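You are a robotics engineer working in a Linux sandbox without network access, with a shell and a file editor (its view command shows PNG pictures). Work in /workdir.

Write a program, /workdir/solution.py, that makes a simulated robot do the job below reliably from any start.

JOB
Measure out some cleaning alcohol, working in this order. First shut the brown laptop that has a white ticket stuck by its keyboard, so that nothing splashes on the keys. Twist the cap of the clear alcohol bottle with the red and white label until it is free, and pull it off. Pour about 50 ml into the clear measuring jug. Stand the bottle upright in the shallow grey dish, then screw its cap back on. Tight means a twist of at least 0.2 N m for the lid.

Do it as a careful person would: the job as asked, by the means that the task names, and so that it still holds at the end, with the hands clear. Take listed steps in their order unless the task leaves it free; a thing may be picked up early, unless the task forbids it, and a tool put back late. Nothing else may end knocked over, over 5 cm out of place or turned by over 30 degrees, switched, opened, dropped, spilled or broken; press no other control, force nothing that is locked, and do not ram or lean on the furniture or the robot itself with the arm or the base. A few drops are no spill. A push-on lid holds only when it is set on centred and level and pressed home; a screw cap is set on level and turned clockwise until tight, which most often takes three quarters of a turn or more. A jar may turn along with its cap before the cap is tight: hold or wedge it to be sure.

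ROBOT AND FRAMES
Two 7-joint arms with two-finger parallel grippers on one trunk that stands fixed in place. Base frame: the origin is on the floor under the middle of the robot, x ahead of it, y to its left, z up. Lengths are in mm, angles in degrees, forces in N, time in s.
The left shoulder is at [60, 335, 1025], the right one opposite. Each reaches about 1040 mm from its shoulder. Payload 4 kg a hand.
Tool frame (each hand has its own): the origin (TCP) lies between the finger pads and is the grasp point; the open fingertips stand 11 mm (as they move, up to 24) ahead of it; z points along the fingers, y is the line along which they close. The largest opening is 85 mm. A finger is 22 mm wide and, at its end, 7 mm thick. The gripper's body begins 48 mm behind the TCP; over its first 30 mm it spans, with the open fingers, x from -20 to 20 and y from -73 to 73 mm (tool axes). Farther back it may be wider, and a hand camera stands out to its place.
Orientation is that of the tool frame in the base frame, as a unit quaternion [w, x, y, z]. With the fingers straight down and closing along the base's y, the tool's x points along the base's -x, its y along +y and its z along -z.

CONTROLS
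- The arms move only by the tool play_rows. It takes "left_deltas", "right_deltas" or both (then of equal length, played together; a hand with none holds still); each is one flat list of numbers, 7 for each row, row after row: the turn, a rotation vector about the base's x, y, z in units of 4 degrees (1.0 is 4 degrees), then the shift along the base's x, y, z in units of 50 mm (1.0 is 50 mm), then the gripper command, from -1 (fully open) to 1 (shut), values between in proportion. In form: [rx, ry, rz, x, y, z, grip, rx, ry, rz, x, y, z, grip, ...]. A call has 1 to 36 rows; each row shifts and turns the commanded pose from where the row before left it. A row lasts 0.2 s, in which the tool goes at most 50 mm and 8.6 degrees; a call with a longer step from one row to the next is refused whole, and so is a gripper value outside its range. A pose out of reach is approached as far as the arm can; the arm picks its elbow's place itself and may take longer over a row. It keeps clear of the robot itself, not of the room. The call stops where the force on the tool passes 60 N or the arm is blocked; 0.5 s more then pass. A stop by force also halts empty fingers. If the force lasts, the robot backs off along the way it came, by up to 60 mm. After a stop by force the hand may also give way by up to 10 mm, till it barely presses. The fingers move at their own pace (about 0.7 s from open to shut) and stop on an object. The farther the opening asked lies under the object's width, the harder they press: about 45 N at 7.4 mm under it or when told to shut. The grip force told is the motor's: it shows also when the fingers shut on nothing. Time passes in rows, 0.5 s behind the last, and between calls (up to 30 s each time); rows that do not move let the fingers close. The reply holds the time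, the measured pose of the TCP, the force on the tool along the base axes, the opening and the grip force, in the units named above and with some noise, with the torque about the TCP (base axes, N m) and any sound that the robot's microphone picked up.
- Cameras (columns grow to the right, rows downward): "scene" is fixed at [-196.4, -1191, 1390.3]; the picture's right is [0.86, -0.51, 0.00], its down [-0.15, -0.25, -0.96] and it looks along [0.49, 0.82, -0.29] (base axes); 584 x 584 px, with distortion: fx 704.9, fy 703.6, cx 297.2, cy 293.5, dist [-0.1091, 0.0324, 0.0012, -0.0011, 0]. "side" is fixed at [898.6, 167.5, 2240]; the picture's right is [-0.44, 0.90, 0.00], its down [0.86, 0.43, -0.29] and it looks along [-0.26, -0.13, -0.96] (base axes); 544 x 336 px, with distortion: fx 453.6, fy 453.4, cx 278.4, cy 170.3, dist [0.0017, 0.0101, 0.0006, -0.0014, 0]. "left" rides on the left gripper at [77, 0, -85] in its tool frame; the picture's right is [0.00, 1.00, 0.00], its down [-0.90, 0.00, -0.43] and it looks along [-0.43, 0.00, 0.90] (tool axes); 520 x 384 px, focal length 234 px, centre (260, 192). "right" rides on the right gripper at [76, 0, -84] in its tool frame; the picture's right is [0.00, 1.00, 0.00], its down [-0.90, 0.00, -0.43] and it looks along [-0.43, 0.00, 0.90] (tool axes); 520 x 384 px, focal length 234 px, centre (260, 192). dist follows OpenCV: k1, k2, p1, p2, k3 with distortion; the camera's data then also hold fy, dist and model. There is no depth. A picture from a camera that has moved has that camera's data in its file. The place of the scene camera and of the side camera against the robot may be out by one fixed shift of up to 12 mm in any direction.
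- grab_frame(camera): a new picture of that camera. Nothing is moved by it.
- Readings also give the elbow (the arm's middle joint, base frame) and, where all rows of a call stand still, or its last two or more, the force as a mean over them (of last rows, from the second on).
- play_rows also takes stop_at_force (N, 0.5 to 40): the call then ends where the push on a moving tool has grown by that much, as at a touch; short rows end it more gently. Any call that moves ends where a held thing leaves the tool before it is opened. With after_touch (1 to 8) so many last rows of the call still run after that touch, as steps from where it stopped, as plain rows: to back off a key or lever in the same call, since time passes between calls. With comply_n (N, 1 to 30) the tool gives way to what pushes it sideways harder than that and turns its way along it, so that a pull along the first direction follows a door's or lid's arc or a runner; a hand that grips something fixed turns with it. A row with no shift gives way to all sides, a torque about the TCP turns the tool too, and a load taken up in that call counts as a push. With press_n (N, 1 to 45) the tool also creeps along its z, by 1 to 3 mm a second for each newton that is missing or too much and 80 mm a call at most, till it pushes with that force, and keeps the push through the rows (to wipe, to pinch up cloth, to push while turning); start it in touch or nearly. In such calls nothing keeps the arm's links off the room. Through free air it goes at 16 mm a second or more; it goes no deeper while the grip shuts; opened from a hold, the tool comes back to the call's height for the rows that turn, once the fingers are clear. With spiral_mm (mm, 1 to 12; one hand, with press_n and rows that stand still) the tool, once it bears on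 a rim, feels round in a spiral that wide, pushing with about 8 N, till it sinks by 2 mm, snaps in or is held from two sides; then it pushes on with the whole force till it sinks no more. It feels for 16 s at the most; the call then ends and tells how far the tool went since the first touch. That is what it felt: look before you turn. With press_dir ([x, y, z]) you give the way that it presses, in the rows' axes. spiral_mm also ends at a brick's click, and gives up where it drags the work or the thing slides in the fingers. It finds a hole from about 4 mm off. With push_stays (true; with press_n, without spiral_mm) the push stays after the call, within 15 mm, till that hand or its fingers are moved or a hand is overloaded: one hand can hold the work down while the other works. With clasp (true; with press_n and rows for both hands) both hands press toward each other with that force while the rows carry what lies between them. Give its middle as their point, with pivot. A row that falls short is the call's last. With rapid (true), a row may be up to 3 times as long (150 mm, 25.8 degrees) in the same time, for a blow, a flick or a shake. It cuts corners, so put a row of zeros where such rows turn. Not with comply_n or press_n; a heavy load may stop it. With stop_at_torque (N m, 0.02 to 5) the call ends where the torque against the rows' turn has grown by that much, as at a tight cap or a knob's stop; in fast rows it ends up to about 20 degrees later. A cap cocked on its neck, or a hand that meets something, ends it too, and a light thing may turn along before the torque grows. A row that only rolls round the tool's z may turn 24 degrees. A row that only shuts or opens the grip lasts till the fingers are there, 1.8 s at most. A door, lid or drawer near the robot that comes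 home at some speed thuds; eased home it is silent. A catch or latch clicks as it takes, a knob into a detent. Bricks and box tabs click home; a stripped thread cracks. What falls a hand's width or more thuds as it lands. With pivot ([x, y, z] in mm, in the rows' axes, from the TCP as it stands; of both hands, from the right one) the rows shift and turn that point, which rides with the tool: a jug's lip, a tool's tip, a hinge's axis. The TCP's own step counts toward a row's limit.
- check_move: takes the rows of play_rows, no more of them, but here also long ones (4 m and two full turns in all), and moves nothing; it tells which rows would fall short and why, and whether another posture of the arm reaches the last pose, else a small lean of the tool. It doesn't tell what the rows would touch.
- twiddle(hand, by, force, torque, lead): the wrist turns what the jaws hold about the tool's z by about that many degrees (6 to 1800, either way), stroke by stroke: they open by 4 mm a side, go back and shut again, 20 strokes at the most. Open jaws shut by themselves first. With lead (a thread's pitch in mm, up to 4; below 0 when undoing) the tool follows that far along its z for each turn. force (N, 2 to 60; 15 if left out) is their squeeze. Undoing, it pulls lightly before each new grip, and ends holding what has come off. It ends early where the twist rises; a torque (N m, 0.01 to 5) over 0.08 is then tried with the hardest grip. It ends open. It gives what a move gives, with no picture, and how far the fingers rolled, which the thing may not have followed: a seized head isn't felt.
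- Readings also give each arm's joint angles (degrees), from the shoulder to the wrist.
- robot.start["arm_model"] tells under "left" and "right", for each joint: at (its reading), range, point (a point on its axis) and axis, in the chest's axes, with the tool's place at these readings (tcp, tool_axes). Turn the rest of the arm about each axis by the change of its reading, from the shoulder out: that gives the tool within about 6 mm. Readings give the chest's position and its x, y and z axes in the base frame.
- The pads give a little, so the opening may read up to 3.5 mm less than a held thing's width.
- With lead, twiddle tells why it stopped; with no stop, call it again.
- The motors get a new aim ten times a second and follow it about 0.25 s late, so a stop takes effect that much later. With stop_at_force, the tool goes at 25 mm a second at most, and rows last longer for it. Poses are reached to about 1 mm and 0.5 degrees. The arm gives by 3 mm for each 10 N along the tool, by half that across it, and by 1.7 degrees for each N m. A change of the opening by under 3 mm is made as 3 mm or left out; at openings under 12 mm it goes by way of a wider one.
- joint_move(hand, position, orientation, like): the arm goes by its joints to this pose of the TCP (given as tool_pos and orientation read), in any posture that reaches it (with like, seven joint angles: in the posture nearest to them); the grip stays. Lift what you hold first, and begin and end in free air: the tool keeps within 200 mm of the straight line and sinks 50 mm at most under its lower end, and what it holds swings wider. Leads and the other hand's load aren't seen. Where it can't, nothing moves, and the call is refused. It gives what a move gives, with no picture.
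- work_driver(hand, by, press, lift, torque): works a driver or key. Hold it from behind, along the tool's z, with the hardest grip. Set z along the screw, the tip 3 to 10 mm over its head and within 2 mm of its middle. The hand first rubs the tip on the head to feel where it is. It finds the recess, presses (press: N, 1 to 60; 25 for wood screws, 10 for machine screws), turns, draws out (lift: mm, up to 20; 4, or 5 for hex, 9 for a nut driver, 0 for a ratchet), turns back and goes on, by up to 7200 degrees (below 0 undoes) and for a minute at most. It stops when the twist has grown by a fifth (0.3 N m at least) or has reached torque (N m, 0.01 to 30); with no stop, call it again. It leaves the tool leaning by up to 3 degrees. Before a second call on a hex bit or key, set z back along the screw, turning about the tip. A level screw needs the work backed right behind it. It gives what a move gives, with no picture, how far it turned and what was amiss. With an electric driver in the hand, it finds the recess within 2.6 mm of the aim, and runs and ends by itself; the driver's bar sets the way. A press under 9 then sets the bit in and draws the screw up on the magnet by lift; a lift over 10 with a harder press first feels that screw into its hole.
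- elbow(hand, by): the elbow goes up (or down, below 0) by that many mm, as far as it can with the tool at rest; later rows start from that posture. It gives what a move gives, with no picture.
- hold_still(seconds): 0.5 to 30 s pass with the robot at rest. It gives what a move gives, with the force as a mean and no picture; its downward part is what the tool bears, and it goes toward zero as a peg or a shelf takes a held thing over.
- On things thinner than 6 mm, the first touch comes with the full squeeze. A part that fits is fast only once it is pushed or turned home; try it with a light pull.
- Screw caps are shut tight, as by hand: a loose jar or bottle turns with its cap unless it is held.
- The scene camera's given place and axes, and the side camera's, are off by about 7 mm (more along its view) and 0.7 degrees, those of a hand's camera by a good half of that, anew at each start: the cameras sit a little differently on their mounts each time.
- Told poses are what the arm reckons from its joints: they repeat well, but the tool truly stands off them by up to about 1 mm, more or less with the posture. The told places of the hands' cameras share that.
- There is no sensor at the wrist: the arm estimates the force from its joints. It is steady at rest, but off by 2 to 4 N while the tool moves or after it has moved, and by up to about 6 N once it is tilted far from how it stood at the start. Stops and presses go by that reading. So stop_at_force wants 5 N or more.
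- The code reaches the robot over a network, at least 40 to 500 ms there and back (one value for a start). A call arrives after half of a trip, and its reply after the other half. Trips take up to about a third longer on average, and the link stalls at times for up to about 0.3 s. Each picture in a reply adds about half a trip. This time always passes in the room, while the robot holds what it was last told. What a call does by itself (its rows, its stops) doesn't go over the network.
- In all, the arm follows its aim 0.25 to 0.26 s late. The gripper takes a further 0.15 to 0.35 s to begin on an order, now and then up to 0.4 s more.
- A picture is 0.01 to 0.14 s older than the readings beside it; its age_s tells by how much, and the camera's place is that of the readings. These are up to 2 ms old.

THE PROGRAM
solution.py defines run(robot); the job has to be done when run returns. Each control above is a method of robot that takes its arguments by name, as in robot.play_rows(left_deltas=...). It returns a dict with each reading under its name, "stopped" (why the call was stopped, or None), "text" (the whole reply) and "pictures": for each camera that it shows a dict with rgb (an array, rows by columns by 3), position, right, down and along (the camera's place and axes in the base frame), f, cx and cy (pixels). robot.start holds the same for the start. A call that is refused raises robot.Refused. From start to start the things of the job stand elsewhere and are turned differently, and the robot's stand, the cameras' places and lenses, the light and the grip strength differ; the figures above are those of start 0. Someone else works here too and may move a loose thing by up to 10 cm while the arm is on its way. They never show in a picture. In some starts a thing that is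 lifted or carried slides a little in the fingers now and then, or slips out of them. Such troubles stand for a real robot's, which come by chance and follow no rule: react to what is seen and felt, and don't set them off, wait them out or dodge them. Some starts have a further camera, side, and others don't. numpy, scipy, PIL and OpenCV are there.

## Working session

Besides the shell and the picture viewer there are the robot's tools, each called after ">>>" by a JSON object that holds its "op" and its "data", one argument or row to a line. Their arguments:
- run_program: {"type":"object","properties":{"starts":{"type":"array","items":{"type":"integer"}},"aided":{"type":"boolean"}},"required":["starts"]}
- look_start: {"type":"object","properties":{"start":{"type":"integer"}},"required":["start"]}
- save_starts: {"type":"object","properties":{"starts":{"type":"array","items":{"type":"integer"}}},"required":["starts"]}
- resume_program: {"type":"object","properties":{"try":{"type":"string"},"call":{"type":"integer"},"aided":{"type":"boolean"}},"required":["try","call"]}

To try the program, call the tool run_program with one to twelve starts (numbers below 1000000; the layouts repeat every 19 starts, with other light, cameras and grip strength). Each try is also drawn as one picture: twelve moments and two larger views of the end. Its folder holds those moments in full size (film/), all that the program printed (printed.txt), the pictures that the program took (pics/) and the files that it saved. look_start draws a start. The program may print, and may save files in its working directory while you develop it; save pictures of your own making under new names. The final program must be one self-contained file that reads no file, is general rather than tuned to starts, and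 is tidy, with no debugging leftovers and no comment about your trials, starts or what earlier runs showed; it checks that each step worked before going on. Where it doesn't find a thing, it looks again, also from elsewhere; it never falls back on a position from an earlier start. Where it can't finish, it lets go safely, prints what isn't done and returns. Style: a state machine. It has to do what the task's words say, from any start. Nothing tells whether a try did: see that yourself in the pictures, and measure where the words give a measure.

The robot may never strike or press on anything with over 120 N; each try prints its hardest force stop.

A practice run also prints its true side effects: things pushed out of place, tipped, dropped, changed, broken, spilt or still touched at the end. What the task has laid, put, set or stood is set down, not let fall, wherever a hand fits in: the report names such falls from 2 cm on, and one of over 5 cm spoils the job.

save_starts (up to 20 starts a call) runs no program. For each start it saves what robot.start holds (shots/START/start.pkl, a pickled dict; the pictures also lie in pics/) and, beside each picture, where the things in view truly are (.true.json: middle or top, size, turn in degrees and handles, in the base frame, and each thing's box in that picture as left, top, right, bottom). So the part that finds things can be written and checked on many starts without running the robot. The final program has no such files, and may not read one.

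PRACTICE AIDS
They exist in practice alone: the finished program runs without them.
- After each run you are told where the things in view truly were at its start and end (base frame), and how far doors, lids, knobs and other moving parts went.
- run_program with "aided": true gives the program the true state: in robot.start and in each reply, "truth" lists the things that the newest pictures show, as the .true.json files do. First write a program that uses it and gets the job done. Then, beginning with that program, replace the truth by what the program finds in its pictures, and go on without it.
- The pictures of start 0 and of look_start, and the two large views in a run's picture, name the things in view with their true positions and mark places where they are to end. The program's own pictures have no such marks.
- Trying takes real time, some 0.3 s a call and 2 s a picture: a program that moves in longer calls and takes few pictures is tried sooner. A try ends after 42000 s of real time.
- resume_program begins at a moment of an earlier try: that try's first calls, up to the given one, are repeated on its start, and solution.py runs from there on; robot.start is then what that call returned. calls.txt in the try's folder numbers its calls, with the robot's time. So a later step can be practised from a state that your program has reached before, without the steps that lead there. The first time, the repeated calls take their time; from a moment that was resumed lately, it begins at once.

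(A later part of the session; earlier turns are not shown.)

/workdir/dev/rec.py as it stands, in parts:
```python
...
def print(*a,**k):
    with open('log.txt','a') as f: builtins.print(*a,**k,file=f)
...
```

>>> {"op": "run_program", "data": {
  "starts": [313,314,315,316,317,318,319]
}}

```text
start 313: the program ran to its end; ended at 502 s after 218 calls; force stops 0; side effects: none; picture: runs/043_start313/film.png
truly, at the start (base frame, mm): ticketed laptop lid middle [809.0, 144.0, 914.0], turned to 70.0 degrees (shut 0.0, open 112.0); alcohol bottle middle [650.0, -240.0, 844.0], turned -27.0 degrees; measuring jug middle [554.0, -415.0, 832.0], turned -24.0 degrees; parts dish middle [750.0, -220.0, 766.0], turned 90.0 degrees; computer mouse middle [638.0, 599.0, 777.0], turned -80.0 degrees; lid middle [650.0, -240.0, 923.0], turned -27.0 degrees
truly, at the end (base frame, mm): ticketed laptop lid middle [718.0, 142.0, 786.0], turned to -0.0 degrees (shut 0.0, open 112.0); alcohol bottle middle [749.0, -220.0, 848.0], turned -28.0 degrees; measuring jug middle [554.0, -415.0, 832.0], turned -24.0 degrees; parts dish middle [750.0, -220.0, 766.0], turned 90.0 degrees; lid middle [749.0, -220.0, 927.0], turned 147.0 degrees; mains lead middle [902.0, -320.0, 772.0]; charger lead middle [799.0, -400.0, 763.0]; ticketed laptop middle [720.0, 142.0, 770.0], turned -89.0 degrees; loose mains plug middle [1014.0, -341.0, 767.0], turned -33.0 degrees; laptop charger middle [850.0, -500.0, 775.0], turned 0.0 degrees; charger tip middle [989.0, -460.0, 765.0], turned 11.0 degrees
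truly, parts that move: ticketed laptop lid turns from 0 (shut) to 112 (open) degrees: 70 at the start, -0 to 70 on the way, -0 at the end; ticketed laptop power button slides from 0 (shut) to 2 (open) mm: -0 at the start, -0 to -0 on the way, -0 at the end; ticketed laptop test button slides from 0 (shut) to 2 (open) mm: -0 at the start, -0 to -0 on the way, -0 at the end; right desk top drawer slides from 0 (shut) to 430 (open) mm: 0 at the start, 0 to 0 on the way, 0 at the end; right desk second drawer slides from 0 (shut) to 430 (open) mm: 0 at the start, 0 to 0 on the way, 0 at the end
About 49 ml were poured.
The job is done.

start 314: the program ran to its end; ended at 486 s after 240 calls; force stops 0; side effects: none; picture: runs/043_start314/film.png
truly, at the start (base frame, mm): ticketed laptop lid middle [909.0, 244.0, 914.0], turned to 70.0 degrees (shut 0.0, open 112.0); alcohol bottle middle [579.0, -6.0, 844.0], turned -59.0 degrees; measuring jug middle [797.0, -401.0, 832.0], turned 89.0 degrees; parts dish middle [850.0, -120.0, 766.0], turned 90.0 degrees; lid middle [579.0, -6.0, 923.0], turned -59.0 degrees
truly, at the end (base frame, mm): ticketed laptop lid middle [818.0, 242.0, 786.0], turned to -0.0 degrees (shut 0.0, open 112.0); alcohol bottle middle [846.0, -118.0, 848.0], turned -57.0 degrees; measuring jug middle [773.0, -375.0, 832.0], turned 88.0 degrees; parts dish middle [850.0, -120.0, 766.0], turned 90.0 degrees; lid middle [846.0, -118.0, 927.0], turned 18.0 degrees; mains lead middle [1001.0, -220.0, 771.0]; charger lead middle [901.0, -297.0, 763.0]; ticketed laptop middle [820.0, 242.0, 770.0], turned -89.0 degrees; loose mains plug middle [1114.0, -241.0, 767.0], turned -33.0 degrees; laptop charger middle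 [950.0, -400.0, 775.0], turned 0.0 degrees; charger tip middle [1089.0, -360.0, 765.0], turned 11.0 degrees
truly, parts that move: ticketed laptop lid turns from 0 (shut) to 112 (open) degrees: 70 at the start, -0 to 70 on the way, -0 at the end; right desk top drawer slides from 0 (shut) to 430 (open) mm: 0 at the start, 0 to 0 on the way, 0 at the end; right desk second drawer slides from 0 (shut) to 430 (open) mm: 0 at the start, 0 to 0 on the way, 0 at the end
About 47 ml were poured.
The job is done.

start 315: the program ran to its end; ended at 496 s after 216 calls; force stops 0; side effects: none; picture: runs/043_start315/film.png
truly, at the start (base frame, mm): ticketed laptop lid middle [809.0, 344.0, 914.0], turned to 70.0 degrees (shut 0.0, open 112.0); alcohol bottle middle [558.0, 60.0, 844.0], turned 36.0 degrees; measuring jug middle [516.0, -218.0, 832.0], turned 83.0 degrees; parts dish middle [750.0, -20.0, 766.0], turned 90.0 degrees; lid middle [558.0, 60.0, 923.0], turned 36.0 degrees
truly, at the end (base frame, mm): ticketed laptop lid middle [718.0, 342.0, 786.0], turned to -0.0 degrees (shut 0.0, open 112.0); alcohol bottle middle [746.0, -20.0, 848.0], turned 34.0 degrees; measuring jug middle [516.0, -218.0, 832.0], turned 83.0 degrees; parts dish middle [750.0, -20.0, 766.0], turned 90.0 degrees; lid middle [746.0, -20.0, 927.0], turned 114.0 degrees; mains lead middle [902.0, -120.0, 772.0]; charger lead middle [799.0, -200.0, 763.0]; ticketed laptop middle [720.0, 342.0, 770.0], turned -89.0 degrees; loose mains plug middle [1014.0, -141.0, 767.0], turned -33.0 degrees; laptop charger middle [850.0, -300.0, 775.0], turned 0.0 degrees; charger tip middle [989.0, -260.0, 765.0], turned 11.0 degrees
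truly, parts that move: ticketed laptop lid turns from 0 (shut) to 112 (open) degrees: 70 at the start, -0 to 70 on the way, -0 at the end; ticketed laptop power button slides from 0 (shut) to 2 (open) mm: -0 at the start, -0 to -0 on the way, -0 at the end; ticketed laptop test button slides from 0 (shut) to 2 (open) mm: -0 at the start, -0 to -0 on the way, -0 at the end; right desk top drawer slides from 0 (shut) to 430 (open) mm: 0 at the start, 0 to 0 on the way, 0 at the end; right desk second drawer slides from 0 (shut) to 430 (open) mm: 0 at the start, 0 to 0 on the way, 0 at the end
About 48 ml were poured.
The job is done.

start 316: the program ran to its end; ended at 465 s after 218 calls; force stops 0; side effects: none; picture: runs/043_start316/film.png
truly, at the start (base frame, mm): ticketed laptop lid middle [759.0, 144.0, 914.0], turned to 70.0 degrees (shut 0.0, open 112.0); alcohol bottle middle [566.0, -236.0, 844.0], turned -95.0 degrees; measuring jug middle [548.0, -444.0, 832.0], turned -65.0 degrees; parts dish middle [700.0, -220.0, 766.0], turned 90.0 degrees; lid middle [566.0, -236.0, 923.0], turned -95.0 degrees; computer mouse middle [588.0, 599.0, 777.0], turned -80.0 degrees
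truly, at the end (base frame, mm): ticketed laptop lid middle [668.0, 142.0, 786.0], turned to -0.0 degrees (shut 0.0, open 112.0); alcohol bottle middle [702.0, -220.0, 848.0], turned -87.0 degrees; measuring jug middle [548.0, -444.0, 832.0], turned -65.0 degrees; parts dish middle [700.0, -220.0, 766.0], turned 90.0 degrees; lid middle [702.0, -220.0, 927.0], turned 99.0 degrees; mains lead middle [852.0, -320.0, 772.0]; charger lead middle [749.0, -400.0, 763.0]; ticketed laptop middle [670.0, 142.0, 770.0], turned -89.0 degrees; loose mains plug middle [964.0, -341.0, 767.0], turned -33.0 degrees; laptop charger middle [800.0, -500.0, 775.0], turned 0.0 degrees; charger tip middle [939.0, -460.0, 765.0], turned 11.0 degrees
truly, parts that move: ticketed laptop lid turns from 0 (shut) to 112 (open) degrees: 70 at the start, -0 to 70 on the way, -0 at the end; ticketed laptop power button slides from 0 (shut) to 2 (open) mm: -0 at the start, -0 to -0 on the way, -0 at the end; ticketed laptop test button slides from 0 (shut) to 2 (open) mm: -0 at the start, -0 to -0 on the way, -0 at the end; right desk top drawer slides from 0 (shut) to 430 (open) mm: 0 at the start, 0 to 0 on the way, 0 at the end; right desk second drawer slides from 0 (shut) to 430 (open) mm: 0 at the start, 0 to 0 on the way, 0 at the end
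About 49 ml were poured.
The job is done.

start 317: the program ran to its end; ended at 430 s after 224 calls; force stops 0; side effects: none; picture: runs/043_start317/film.png
truly, at the start (base frame, mm): ticketed laptop lid middle [909.0, 194.0, 914.0], turned to 70.0 degrees (shut 0.0, open 112.0); alcohol bottle middle [581.0, -114.0, 844.0], turned 44.0 degrees; measuring jug middle [654.0, -291.0, 832.0], turned -108.0 degrees; parts dish middle [850.0, -170.0, 766.0], turned 90.0 degrees; lid middle [581.0, -114.0, 923.0], turned 44.0 degrees
truly, at the end (base frame, mm): ticketed laptop lid middle [818.0, 192.0, 786.0], turned to -0.0 degrees (shut 0.0, open 112.0); alcohol bottle middle [849.0, -169.0, 848.0], turned 44.0 degrees; measuring jug middle [654.0, -291.0, 832.0], turned -108.0 degrees; parts dish middle [850.0, -170.0, 766.0], turned 90.0 degrees; lid middle [849.0, -169.0, 928.0], turned 117.0 degrees; mains lead middle [1002.0, -270.0, 772.0]; charger lead middle [899.0, -350.0, 763.0]; ticketed laptop middle [820.0, 192.0, 770.0], turned -89.0 degrees; loose mains plug middle [1114.0, -291.0, 767.0], turned -33.0 degrees; laptop charger middle [950.0, -450.0, 775.0], turned 0.0 degrees; charger tip middle [1089.0, -410.0, 765.0], turned 11.0 degrees
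truly, parts that move: ticketed laptop lid turns from 0 (shut) to 112 (open) degrees: 70 at the start, -0 to 70 on the way, -0 at the end; ticketed laptop power button slides from 0 (shut) to 2 (open) mm: -0 at the start, -0 to -0 on the way, -0 at the end; ticketed laptop test button slides from 0 (shut) to 2 (open) mm: -0 at the start, -0 to -0 on the way, -0 at the end; right desk top drawer slides from 0 (shut) to 430 (open) mm: 0 at the start, 0 to 0 on the way, 0 at the end; right desk second drawer slides from 0 (shut) to 430 (open) mm: 0 at the start, 0 to 0 on the way, 0 at the end
About 50 ml were poured.
The job is done.

start 318: the program ran to its end; ended at 516 s after 216 calls; force stops 0; side effects: none; picture: runs/043_start318/film.png
truly, at the start (base frame, mm): ticketed laptop lid middle [709.0, 144.0, 914.0], turned to 70.0 degrees (shut 0.0, open 112.0); alcohol bottle middle [406.0, -120.0, 844.0], turned -68.0 degrees; measuring jug middle [425.0, -446.0, 832.0], turned 63.0 degrees; parts dish middle [650.0, -220.0, 766.0], turned 90.0 degrees; lid middle [406.0, -120.0, 923.0], turned -68.0 degrees; computer mouse middle [538.0, 599.0, 777.0], turned -80.0 degrees
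truly, at the end (base frame, mm): ticketed laptop lid middle [618.0, 142.0, 786.0], turned to -0.0 degrees (shut 0.0, open 112.0); alcohol bottle middle [650.0, -219.0, 848.0], turned -58.0 degrees; measuring jug middle [425.0, -446.0, 832.0], turned 63.0 degrees; parts dish middle [650.0, -220.0, 766.0], turned 90.0 degrees; lid middle [650.0, -219.0, 928.0], turned 12.0 degrees; mains lead middle [802.0, -320.0, 772.0]; charger lead middle [699.0, -400.0, 763.0]; ticketed laptop middle [620.0, 142.0, 770.0], turned -89.0 degrees; loose mains plug middle [914.0, -341.0, 767.0], turned -33.0 degrees; laptop charger middle [750.0, -500.0, 775.0], turned 0.0 degrees; charger tip middle [889.0, -460.0, 765.0], turned 11.0 degrees
truly, parts that move: ticketed laptop lid turns from 0 (shut) to 112 (open) degrees: 70 at the start, -0 to 70 on the way, -0 at the end; ticketed laptop test button slides from 0 (shut) to 2 (open) mm: -0 at the start, -0 to -0 on the way, -0 at the end; right desk top drawer slides from 0 (shut) to 430 (open) mm: 0 at the start, 0 to 0 on the way, 0 at the end; right desk second drawer slides from 0 (shut) to 430 (open) mm: 0 at the start, 0 to 0 on the way, 0 at the end
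About 51 ml were poured.
The job is done.

start 319: the program ran to its end; ended at 435 s after 226 calls; force stops 0; side effects: none; picture: runs/043_start319/film.png
truly, at the start (base frame, mm): ticketed laptop lid middle [759.0, 144.0, 914.0], turned to 70.0 degrees (shut 0.0, open 112.0); alcohol bottle middle [547.0, -258.0, 844.0], turned -148.0 degrees; measuring jug middle [579.0, -457.0, 832.0], turned -16.0 degrees; parts dish middle [700.0, -220.0, 766.0], turned 90.0 degrees; lid middle [547.0, -258.0, 923.0], turned -149.0 degrees; computer mouse middle [588.0, 599.0, 777.0], turned -80.0 degrees
truly, at the end (base frame, mm): ticketed laptop lid middle [668.0, 142.0, 786.0], turned to -0.0 degrees (shut 0.0, open 112.0); alcohol bottle middle [701.0, -222.0, 848.0], turned -147.0 degrees; measuring jug middle [579.0, -457.0, 832.0], turned -16.0 degrees; parts dish middle [700.0, -220.0, 766.0], turned 90.0 degrees; lid middle [701.0, -222.0, 927.0], turned 6.0 degrees; mains lead middle [852.0, -320.0, 772.0]; charger lead middle [749.0, -400.0, 763.0]; ticketed laptop middle [670.0, 142.0, 770.0], turned -89.0 degrees; loose mains plug middle [964.0, -341.0, 767.0], turned -33.0 degrees; laptop charger middle [800.0, -500.0, 775.0], turned 0.0 degrees; charger tip middle [939.0, -460.0, 765.0], turned 11.0 degrees
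truly, parts that move: ticketed laptop lid turns from 0 (shut) to 112 (open) degrees: 70 at the start, -0 to 70 on the way, -0 at the end; ticketed laptop power button slides from 0 (shut) to 2 (open) mm: -0 at the start, -0 to -0 on the way, -0 at the end; right desk top drawer slides from 0 (shut) to 430 (open) mm: 0 at the start, 0 to 0 on the way, 0 at the end; right desk second drawer slides from 0 (shut) to 430 (open) mm: 0 at the start, 0 to 0 on the way, 0 at the end
About 51 ml were poured.
The job is done.
```

```bash
cd /workdir && md5sum solution.py old/final_d.py && wc -l solution.py && python3 -m py_compile solution.py && ls && ls -d */ | head -50
```

```text
af9e85b4de6a62c7ee64f3be934e7a95  solution.py
af9e85b4de6a62c7ee64f3be934e7a95  old/final_d.py
1954 solution.py
__pycache__
dev
old
pics
runs
shots
solution.py
src
start0
view
__pycache__/
dev/
old/
pics/
runs/
shots/
src/
start0/
view/
```

```bash
cd /workdir && ls runs | tail -30; ls runs/041* runs/043* | head -60
```

```text
038_start296
038_start297
038_start298
038_start299
038_start300
039_start294
040_start274
040_start275
040_start277
040_start279
041_start301
041_start302
041_start303
041_start304
041_start305
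041_start306
041_start307
041_start308
041_start309
041_start310
041_start311
041_start312
042_start307
043_start313
043_start314
043_start315
043_start316
043_start317
043_start318
043_start319
runs/041_start301:
calls.txt
film
film.png
pics
printed.txt
solution.py

runs/041_start302:
calls.txt
film
film.png
pics
printed.txt
solution.py

runs/041_start303:
calls.txt
film
film.png
pics
printed.txt
solution.py

runs/041_start304:
calls.txt
film
film.png
pics
printed.txt
solution.py

runs/041_start305:
calls.txt
film
film.png
pics
printed.txt
solution.py

runs/041_start306:
calls.txt
film
film.png
pics
printed.txt
solution.py

runs/041_start307:
calls.txt
film
film.png
pics
printed.txt
solution.py

runs/041_start308:
calls.txt
film
film.png
```

```bash
cd /workdir && for d in runs/041_start* runs/043_start*; do echo "== $d $(md5sum < $d/solution.py | cut -c1-8)"; tail -n 6 $d/printed.txt | cut -c1-200; done; echo; for s in 313 316 319; do echo "=== $s"; tail -n 22 runs/043_start$s/calls.txt | cut -c1-220; done; ls runs/043_start313/film
```

```text
== runs/041_start301 af9e85b4
tighten: no cap is seen on the bottle
About 49 ml were poured.
The job is done.
== runs/041_start302 af9e85b4
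fetch_cap: the cap is not in the hand
About 50 ml were poured.
The job is done.
== runs/041_start303 af9e85b4
About 49 ml were poured.
The job is done.
== runs/041_start304 af9e85b4
About 51 ml were poured.
The job is done.
== runs/041_start305 af9e85b4
About 50 ml were poured.
The job is done.
== runs/041_start306 af9e85b4
About 50 ml were poured.
The job is done.
== runs/041_start307 af9e85b4
About 52 ml were poured.
The job is done.
== runs/041_start308 af9e85b4
About 49 ml were poured.
The job is done.
== runs/041_start309 af9e85b4
About 50 ml were poured.
The job is done.
== runs/041_start310 af9e85b4
About 47 ml were poured.
The job is done.
== runs/041_start311 af9e85b4
About 51 ml were poured.
The job is done.
== runs/041_start312 af9e85b4
About 47 ml were poured.
The job is done.
== runs/043_start313 af9e85b4
About 49 ml were poured.
The job is done.
== runs/043_start314 af9e85b4
About 47 ml were poured.
The job is done.
== runs/043_start315 af9e85b4
About 48 ml were poured.
The job is done.
== runs/043_start316 af9e85b4
About 49 ml were poured.
The job is done.
== runs/043_start317 af9e85b4
About 50 ml were poured.
The job is done.
== runs/043_start318 af9e85b4
About 51 ml were poured.
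The job is done.
== runs/043_start319 af9e85b4
About 51 ml were poured.
The job is done.

=== 313
197 460.4 s play_rows
198 461.7 s play_rows
199 463.9 s play_rows
200 472.2 s play_rows
201 473.7 s play_rows
202 475.0 s play_rows
203 476.4 s hold_still
204 476.8 s grab_frame
205 480.7 s play_rows
206 482.6 s play_rows
207 484.9 s play_rows
208 486.8 s play_rows
209 488.3 s play_rows
210 489.6 s play_rows
211 491.0 s hold_still
212 491.4 s grab_frame
213 493.1 s play_rows
214 494.8 s play_rows
215 497.5 s play_rows
216 498.9 s hold_still
217 499.4 s grab_frame
218 502.0 s play_rows
=== 316
197 428.0 s play_rows
198 429.2 s play_rows
199 431.4 s play_rows
200 437.5 s play_rows
201 439.6 s play_rows
202 440.8 s play_rows
203 442.1 s hold_still
204 442.4 s grab_frame
205 446.1 s play_rows
206 447.3 s play_rows
207 449.4 s play_rows
208 450.7 s play_rows
209 452.1 s play_rows
210 453.4 s play_rows
211 454.7 s hold_still
212 455.0 s grab_frame
213 456.4 s play_rows
214 457.8 s play_rows
215 460.3 s play_rows
216 461.6 s hold_still
217 461.8 s grab_frame
218 464.4 s play_rows
=== 319
205 402.8 s play_rows
206 404.3 s play_rows
207 406.1 s play_rows
208 411.2 s play_rows
209 413.2 s play_rows
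210 414.2 s play_rows
211 415.2 s hold_still
212 415.3 s grab_frame
213 418.6 s play_rows
214 420.2 s play_rows
215 421.9 s play_rows
216 423.1 s play_rows
217 424.2 s play_rows
218 425.2 s play_rows
219 426.2 s hold_still
220 426.2 s grab_frame
221 427.4 s play_rows
222 428.7 s play_rows
223 431.1 s play_rows
224 432.1 s hold_still
225 432.2 s grab_frame
226 435.0 s play_rows
00_0s.png
01_33s.png
02_73s.png
03_103s.png
04_126s.png
05_161s.png
06_190s.png
07_247s.png
08_299s.png
09_354s.png
10_438s.png
11_502s.png
```

```bash
cd /workdir && grep -n -i -E "truth|open\(|pickle|imwrite|debug|trial|start [0-9]|run [0-9]" solution.py | head -20; grep -n "def " solution.py | tail -50
```

```text
1369:    def travel(self, pose, *onward, hand="right"):
1386:    def park(self, hand):
1391:    def watch(self, name, left_poses):
1407:    def unmoved(self, name):
1412:    def shut_lid(self):
1416:        def on_lid(angle):
1445:    def go_to_bottle(self):
1459:    def take_bottle(self):
1481:    def grip_bottle(self):
1488:    def release_bottle(self):
1493:    def check_bottle(self):
1503:    def hold_at(self, foot, azimuth):
1506:    def lift(self):
1512:    def carry(self, foot, azimuth):
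1518:    def regrip(self):
1534:    def go_to_jug(self):
1551:    def slide_jug(self, place):
1565:    def bring_jug_nearer(self):
1569:    def jug_astray(self):
1572:    def put_jug_back(self):
1579:    def tilt(self, first, last, step):
1583:    def pour(self):
1603:    def poured_ml(self):
1606:    def measure(self):
1622:    def go_to_dish(self):
1630:    def stand_bottle(self):
1645:    def check_standing(self):
1656:    def seen_cap_height(self):
1661:    def lose_cap(self, last):
1666:    def check_cap(self):
1676:    def go_over_cap(self, height, first, last):
1689:    def stroke(self, bottle, height, first, last, step, lead=0.0, **options):
1695:    def grip_cap(self, bottle, height, azimuth):
1701:    def uncap(self):
1727:    def later_obstacles(self):
1735:    def cap_may_stay(self):
1743:    def put_cap_down(self):
1761:    def spot_cap(self):
1768:    def clear_left(self):
1774:    def search_cap(self):
1794:    def fetch_cap(self):
1817:    def check_cap_from_left(self, offset):
1828:    def set_cap(self):
1862:    def tighten(self):
1890:    def let_go(self):
1898:    def recover(self):
1919:    def find_jug(self):
1924:    def give_up(self):
1933:    def report(self):
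1944:def run(robot):
```

```bash
cd /workdir && sed -n 1686,1700p solution.py; sed -n 1860,1954p solution.py; mkdir -p view; python3 - <<'E'
import glob
from PIL import Image, ImageDraw
ds=sorted(glob.glob('runs/041_start*'))+sorted(glob.glob('runs/043_start*'))
ims=[]
for d in ds:
    f=sorted(glob.glob(d+'/film/*.png'))[-1]
    im=Image.open(f).convert('RGB'); s=im.size
    im=im.resize((400,int(400*s[1]/s[0])))
    ImageDraw.Draw(im).text((4,4),d[-3:],fill=(255,255,0))
    ims.append(im)
h=max(i.size[1] for i in ims)
M=Image.new('RGB',(2000,h*4))
for k,i in enumerate(ims): M.paste(i,((k%5)*400,(k//5)*h))
M.save('view/final_ends.png'); print(M.size,s)
E
```

```text
        self.body.asked["right"] = CAP_RELEASE
        return Round(cap.at(-height)) if match > 0.5 else self.bottle

    def stroke(self, bottle, height, first, last, step, lead=0.0, **options):
        """Swings the right hand round the neck from one azimuth to another."""
        angles = np.linspace(first, last, int(abs(last - first) / step) + 2)[1:]
        return self.body.follow("right", [cap_pose(bottle.at(height + lead * (a - first) / 360), a) for a in angles],
                                **options)

    def grip_cap(self, bottle, height, azimuth):
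        self.body.move("right", cap_pose(bottle.at(height), azimuth), step=12)
        self.body.grip("right", CAP_GRIP)
        if not self.body.holds("right"):
            raise Trouble("the cap is not between the fingers")

        raise Trouble("the cap does not go over the neck")

    def tighten(self):
        """Turns the cap down till it is on its seat and has twice resisted."""
        body = self.body
        low, high = stroke_range(self.right, self.bottle, self.azimuth)
        height, seated, jammed = self.seen_cap_height(), 0, 0
        if height is None:
            return self.lose_cap(self.bottle)
        bottle = self.go_over_cap(height, high, low)
        for _ in range(int(540 / (high - low)) + 3):
            self.grip_cap(bottle, height, high)
            stopped = self.stroke(bottle, height - 0.5, high, low, 4, LEAD, stop_at_torque=TIGHT_TORQUE)
            reached = azimuth_of(body.pose("right")[1][:, 2])
            body.grip("right", CAP_RELEASE)
            body.shift("right", CLEAR_OF_CAP * UP, step=12)
            before, height = height, self.seen_cap_height()
            if height is None:
                raise Trouble("no cap is seen on the bottle")
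            seated += height < self.seat + 0.5
            jammed += bool(stopped) and not seated and height > before - 0.3
            self.tight = seated >= (2 if stopped else 3)
            if self.tight or jammed == 2:
                break
            self.stroke(bottle, height + CLEAR_OF_CAP, reached, high, 7)
        self.rise("right")
        return self.next_step() if self.tight else "uncap"

    # -- ends

    def let_go(self):
        if self.held:
            self.release_bottle()
        self.check_standing()
        self.body.shift("left", 150 * UP)
        self.left_standing = self.in_dish()
        return self.next_step()

    def recover(self):
        """Sees what the hands still hold and takes them clear."""
        body = self.body
        bumped = self.lid_shut and body.reply["stopped"]
        body.rest(1)
        if self.desk is None:
            return "survey"
        if self.held and not body.holds("left"):
            self.bottle = Round(self.on_desk(self.bottle_now().foot)) if self.lifted else self.bottle
            self.release_bottle()
        if self.lifted and self.bottle_now().lean() > 20:
            body.move("left", pour_pose(self.held, self.aim, self.azimuth, 0))
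        if self.held_cap and not body.holds("right"):
            self.lose_cap(self.held_cap.carried_by(body.pose("right")))
        if not self.held_cap:
            body.grip("right", max(body.asked["right"], CAP_RELEASE))
        self.park("right")
        if not self.held:
            self.rise("left", SWING_HEIGHT)
        return "find_jug" if bumped else self.next_step()

    def find_jug(self):
        """Looks for the jug anew, since it may have been moved into a hand's way."""
        self.watch("jug", [])
        return self.next_step()

    def give_up(self):
        """Sets down what the hands hold and takes them clear."""
        for needed, step in ((self.held_cap, self.put_cap_down), (self.lifted, self.regrip),
                             (self.lid_shut, lambda: self.park("right")), (self.lid_shut, self.clear_left)):
            with contextlib.suppress(Trouble, self.body.robot.Refused):
                if needed:
                    step()
        return "report"

    def report(self):
        steps = {"shutting the laptop": self.lid_shut, "pouring 50 ml": self.poured,
                 "standing the bottle in the dish": self.in_dish(), "screwing the cap back on": self.tight,
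                 "the last look at the bottle": self.left_standing, "putting the jug back": not self.jug_astray()}
        if self.full:
            print(f"About {self.poured_ml():.0f} ml were poured.")
        missing = [step for step, done in steps.items() if not done]
        print(f"Not done: {', '.join(missing)}." if missing else "The job is done.")
        return "done"


def run(robot):
    job, state, visits = Job(robot), "survey", collections.Counter()
    while state != "done":
        visits[state] += 1
        if visits[state] > MOST_VISITS:
            state = "give_up"
        try:
            state = getattr(job, state)()
        except (Trouble, robot.Refused) as trouble:
            print(f"{state}: {trouble}")
            state = "recover"
(2000, 1000) (640, 400)
```

View /workdir/view/final_ends.png

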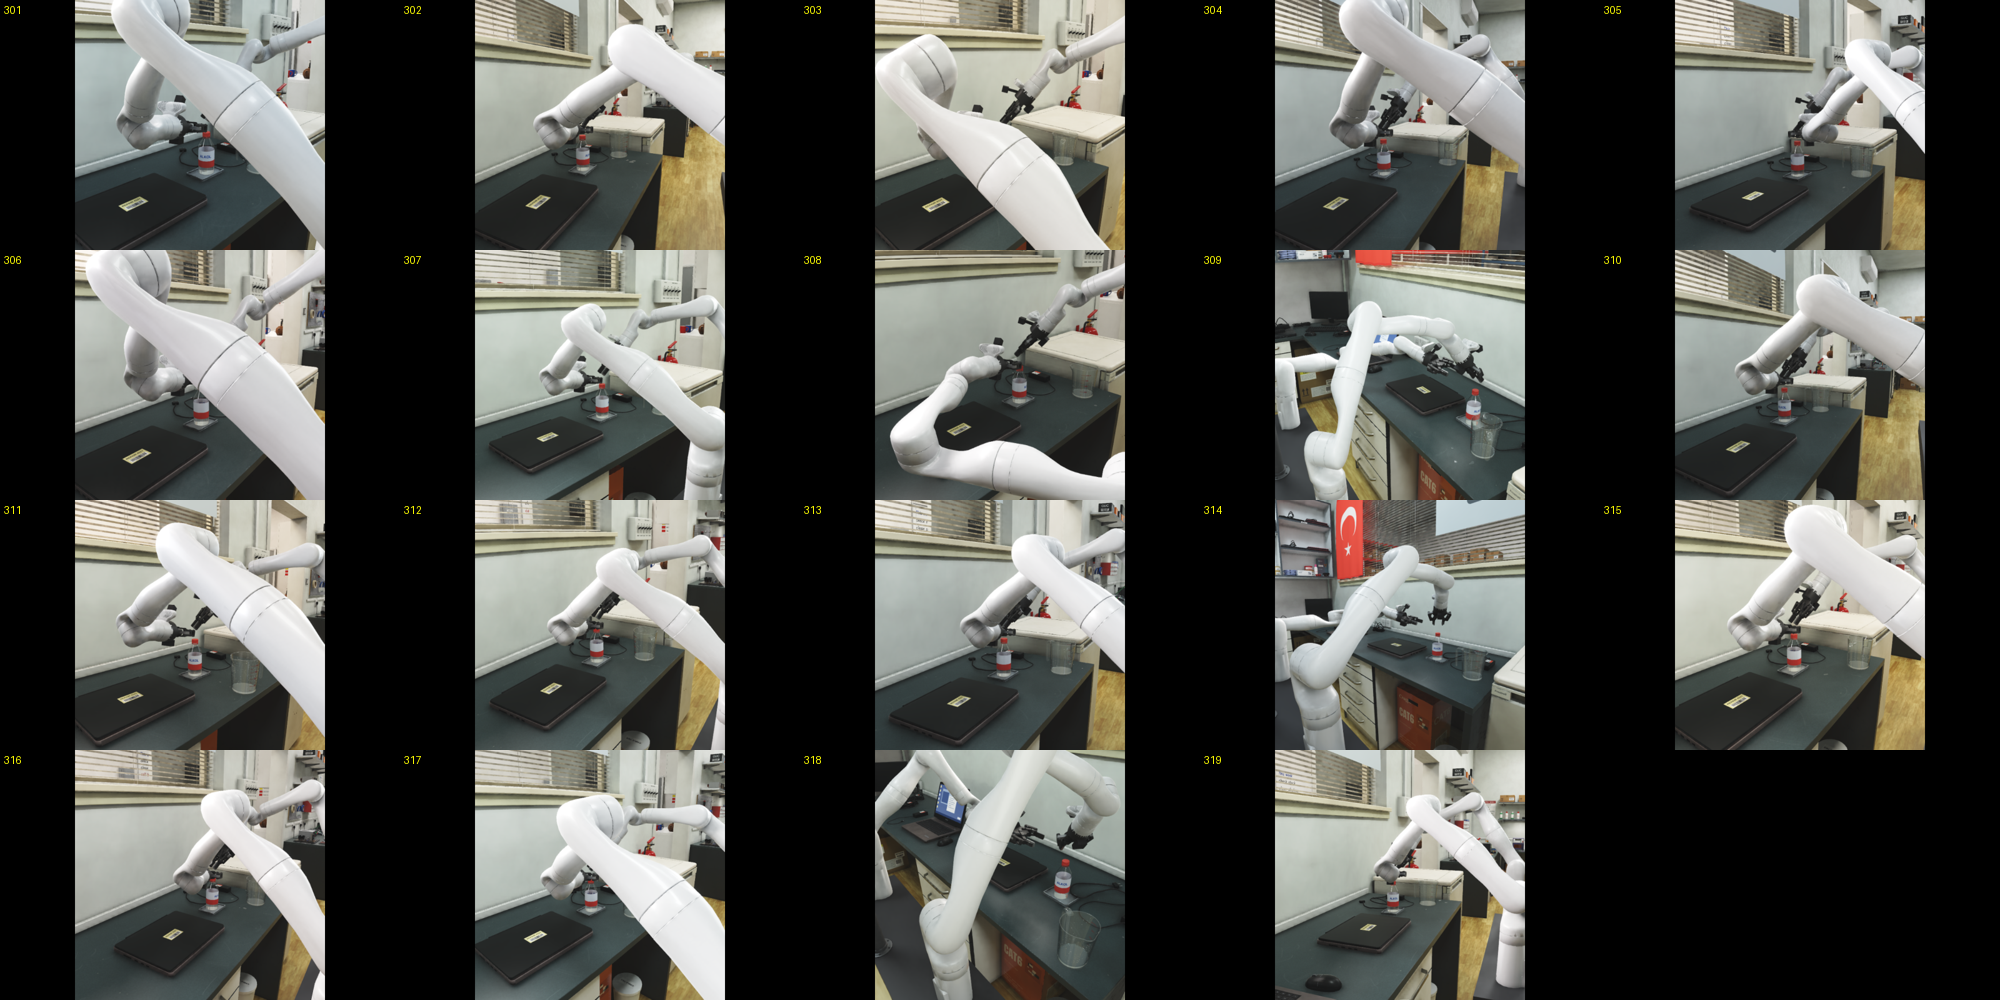

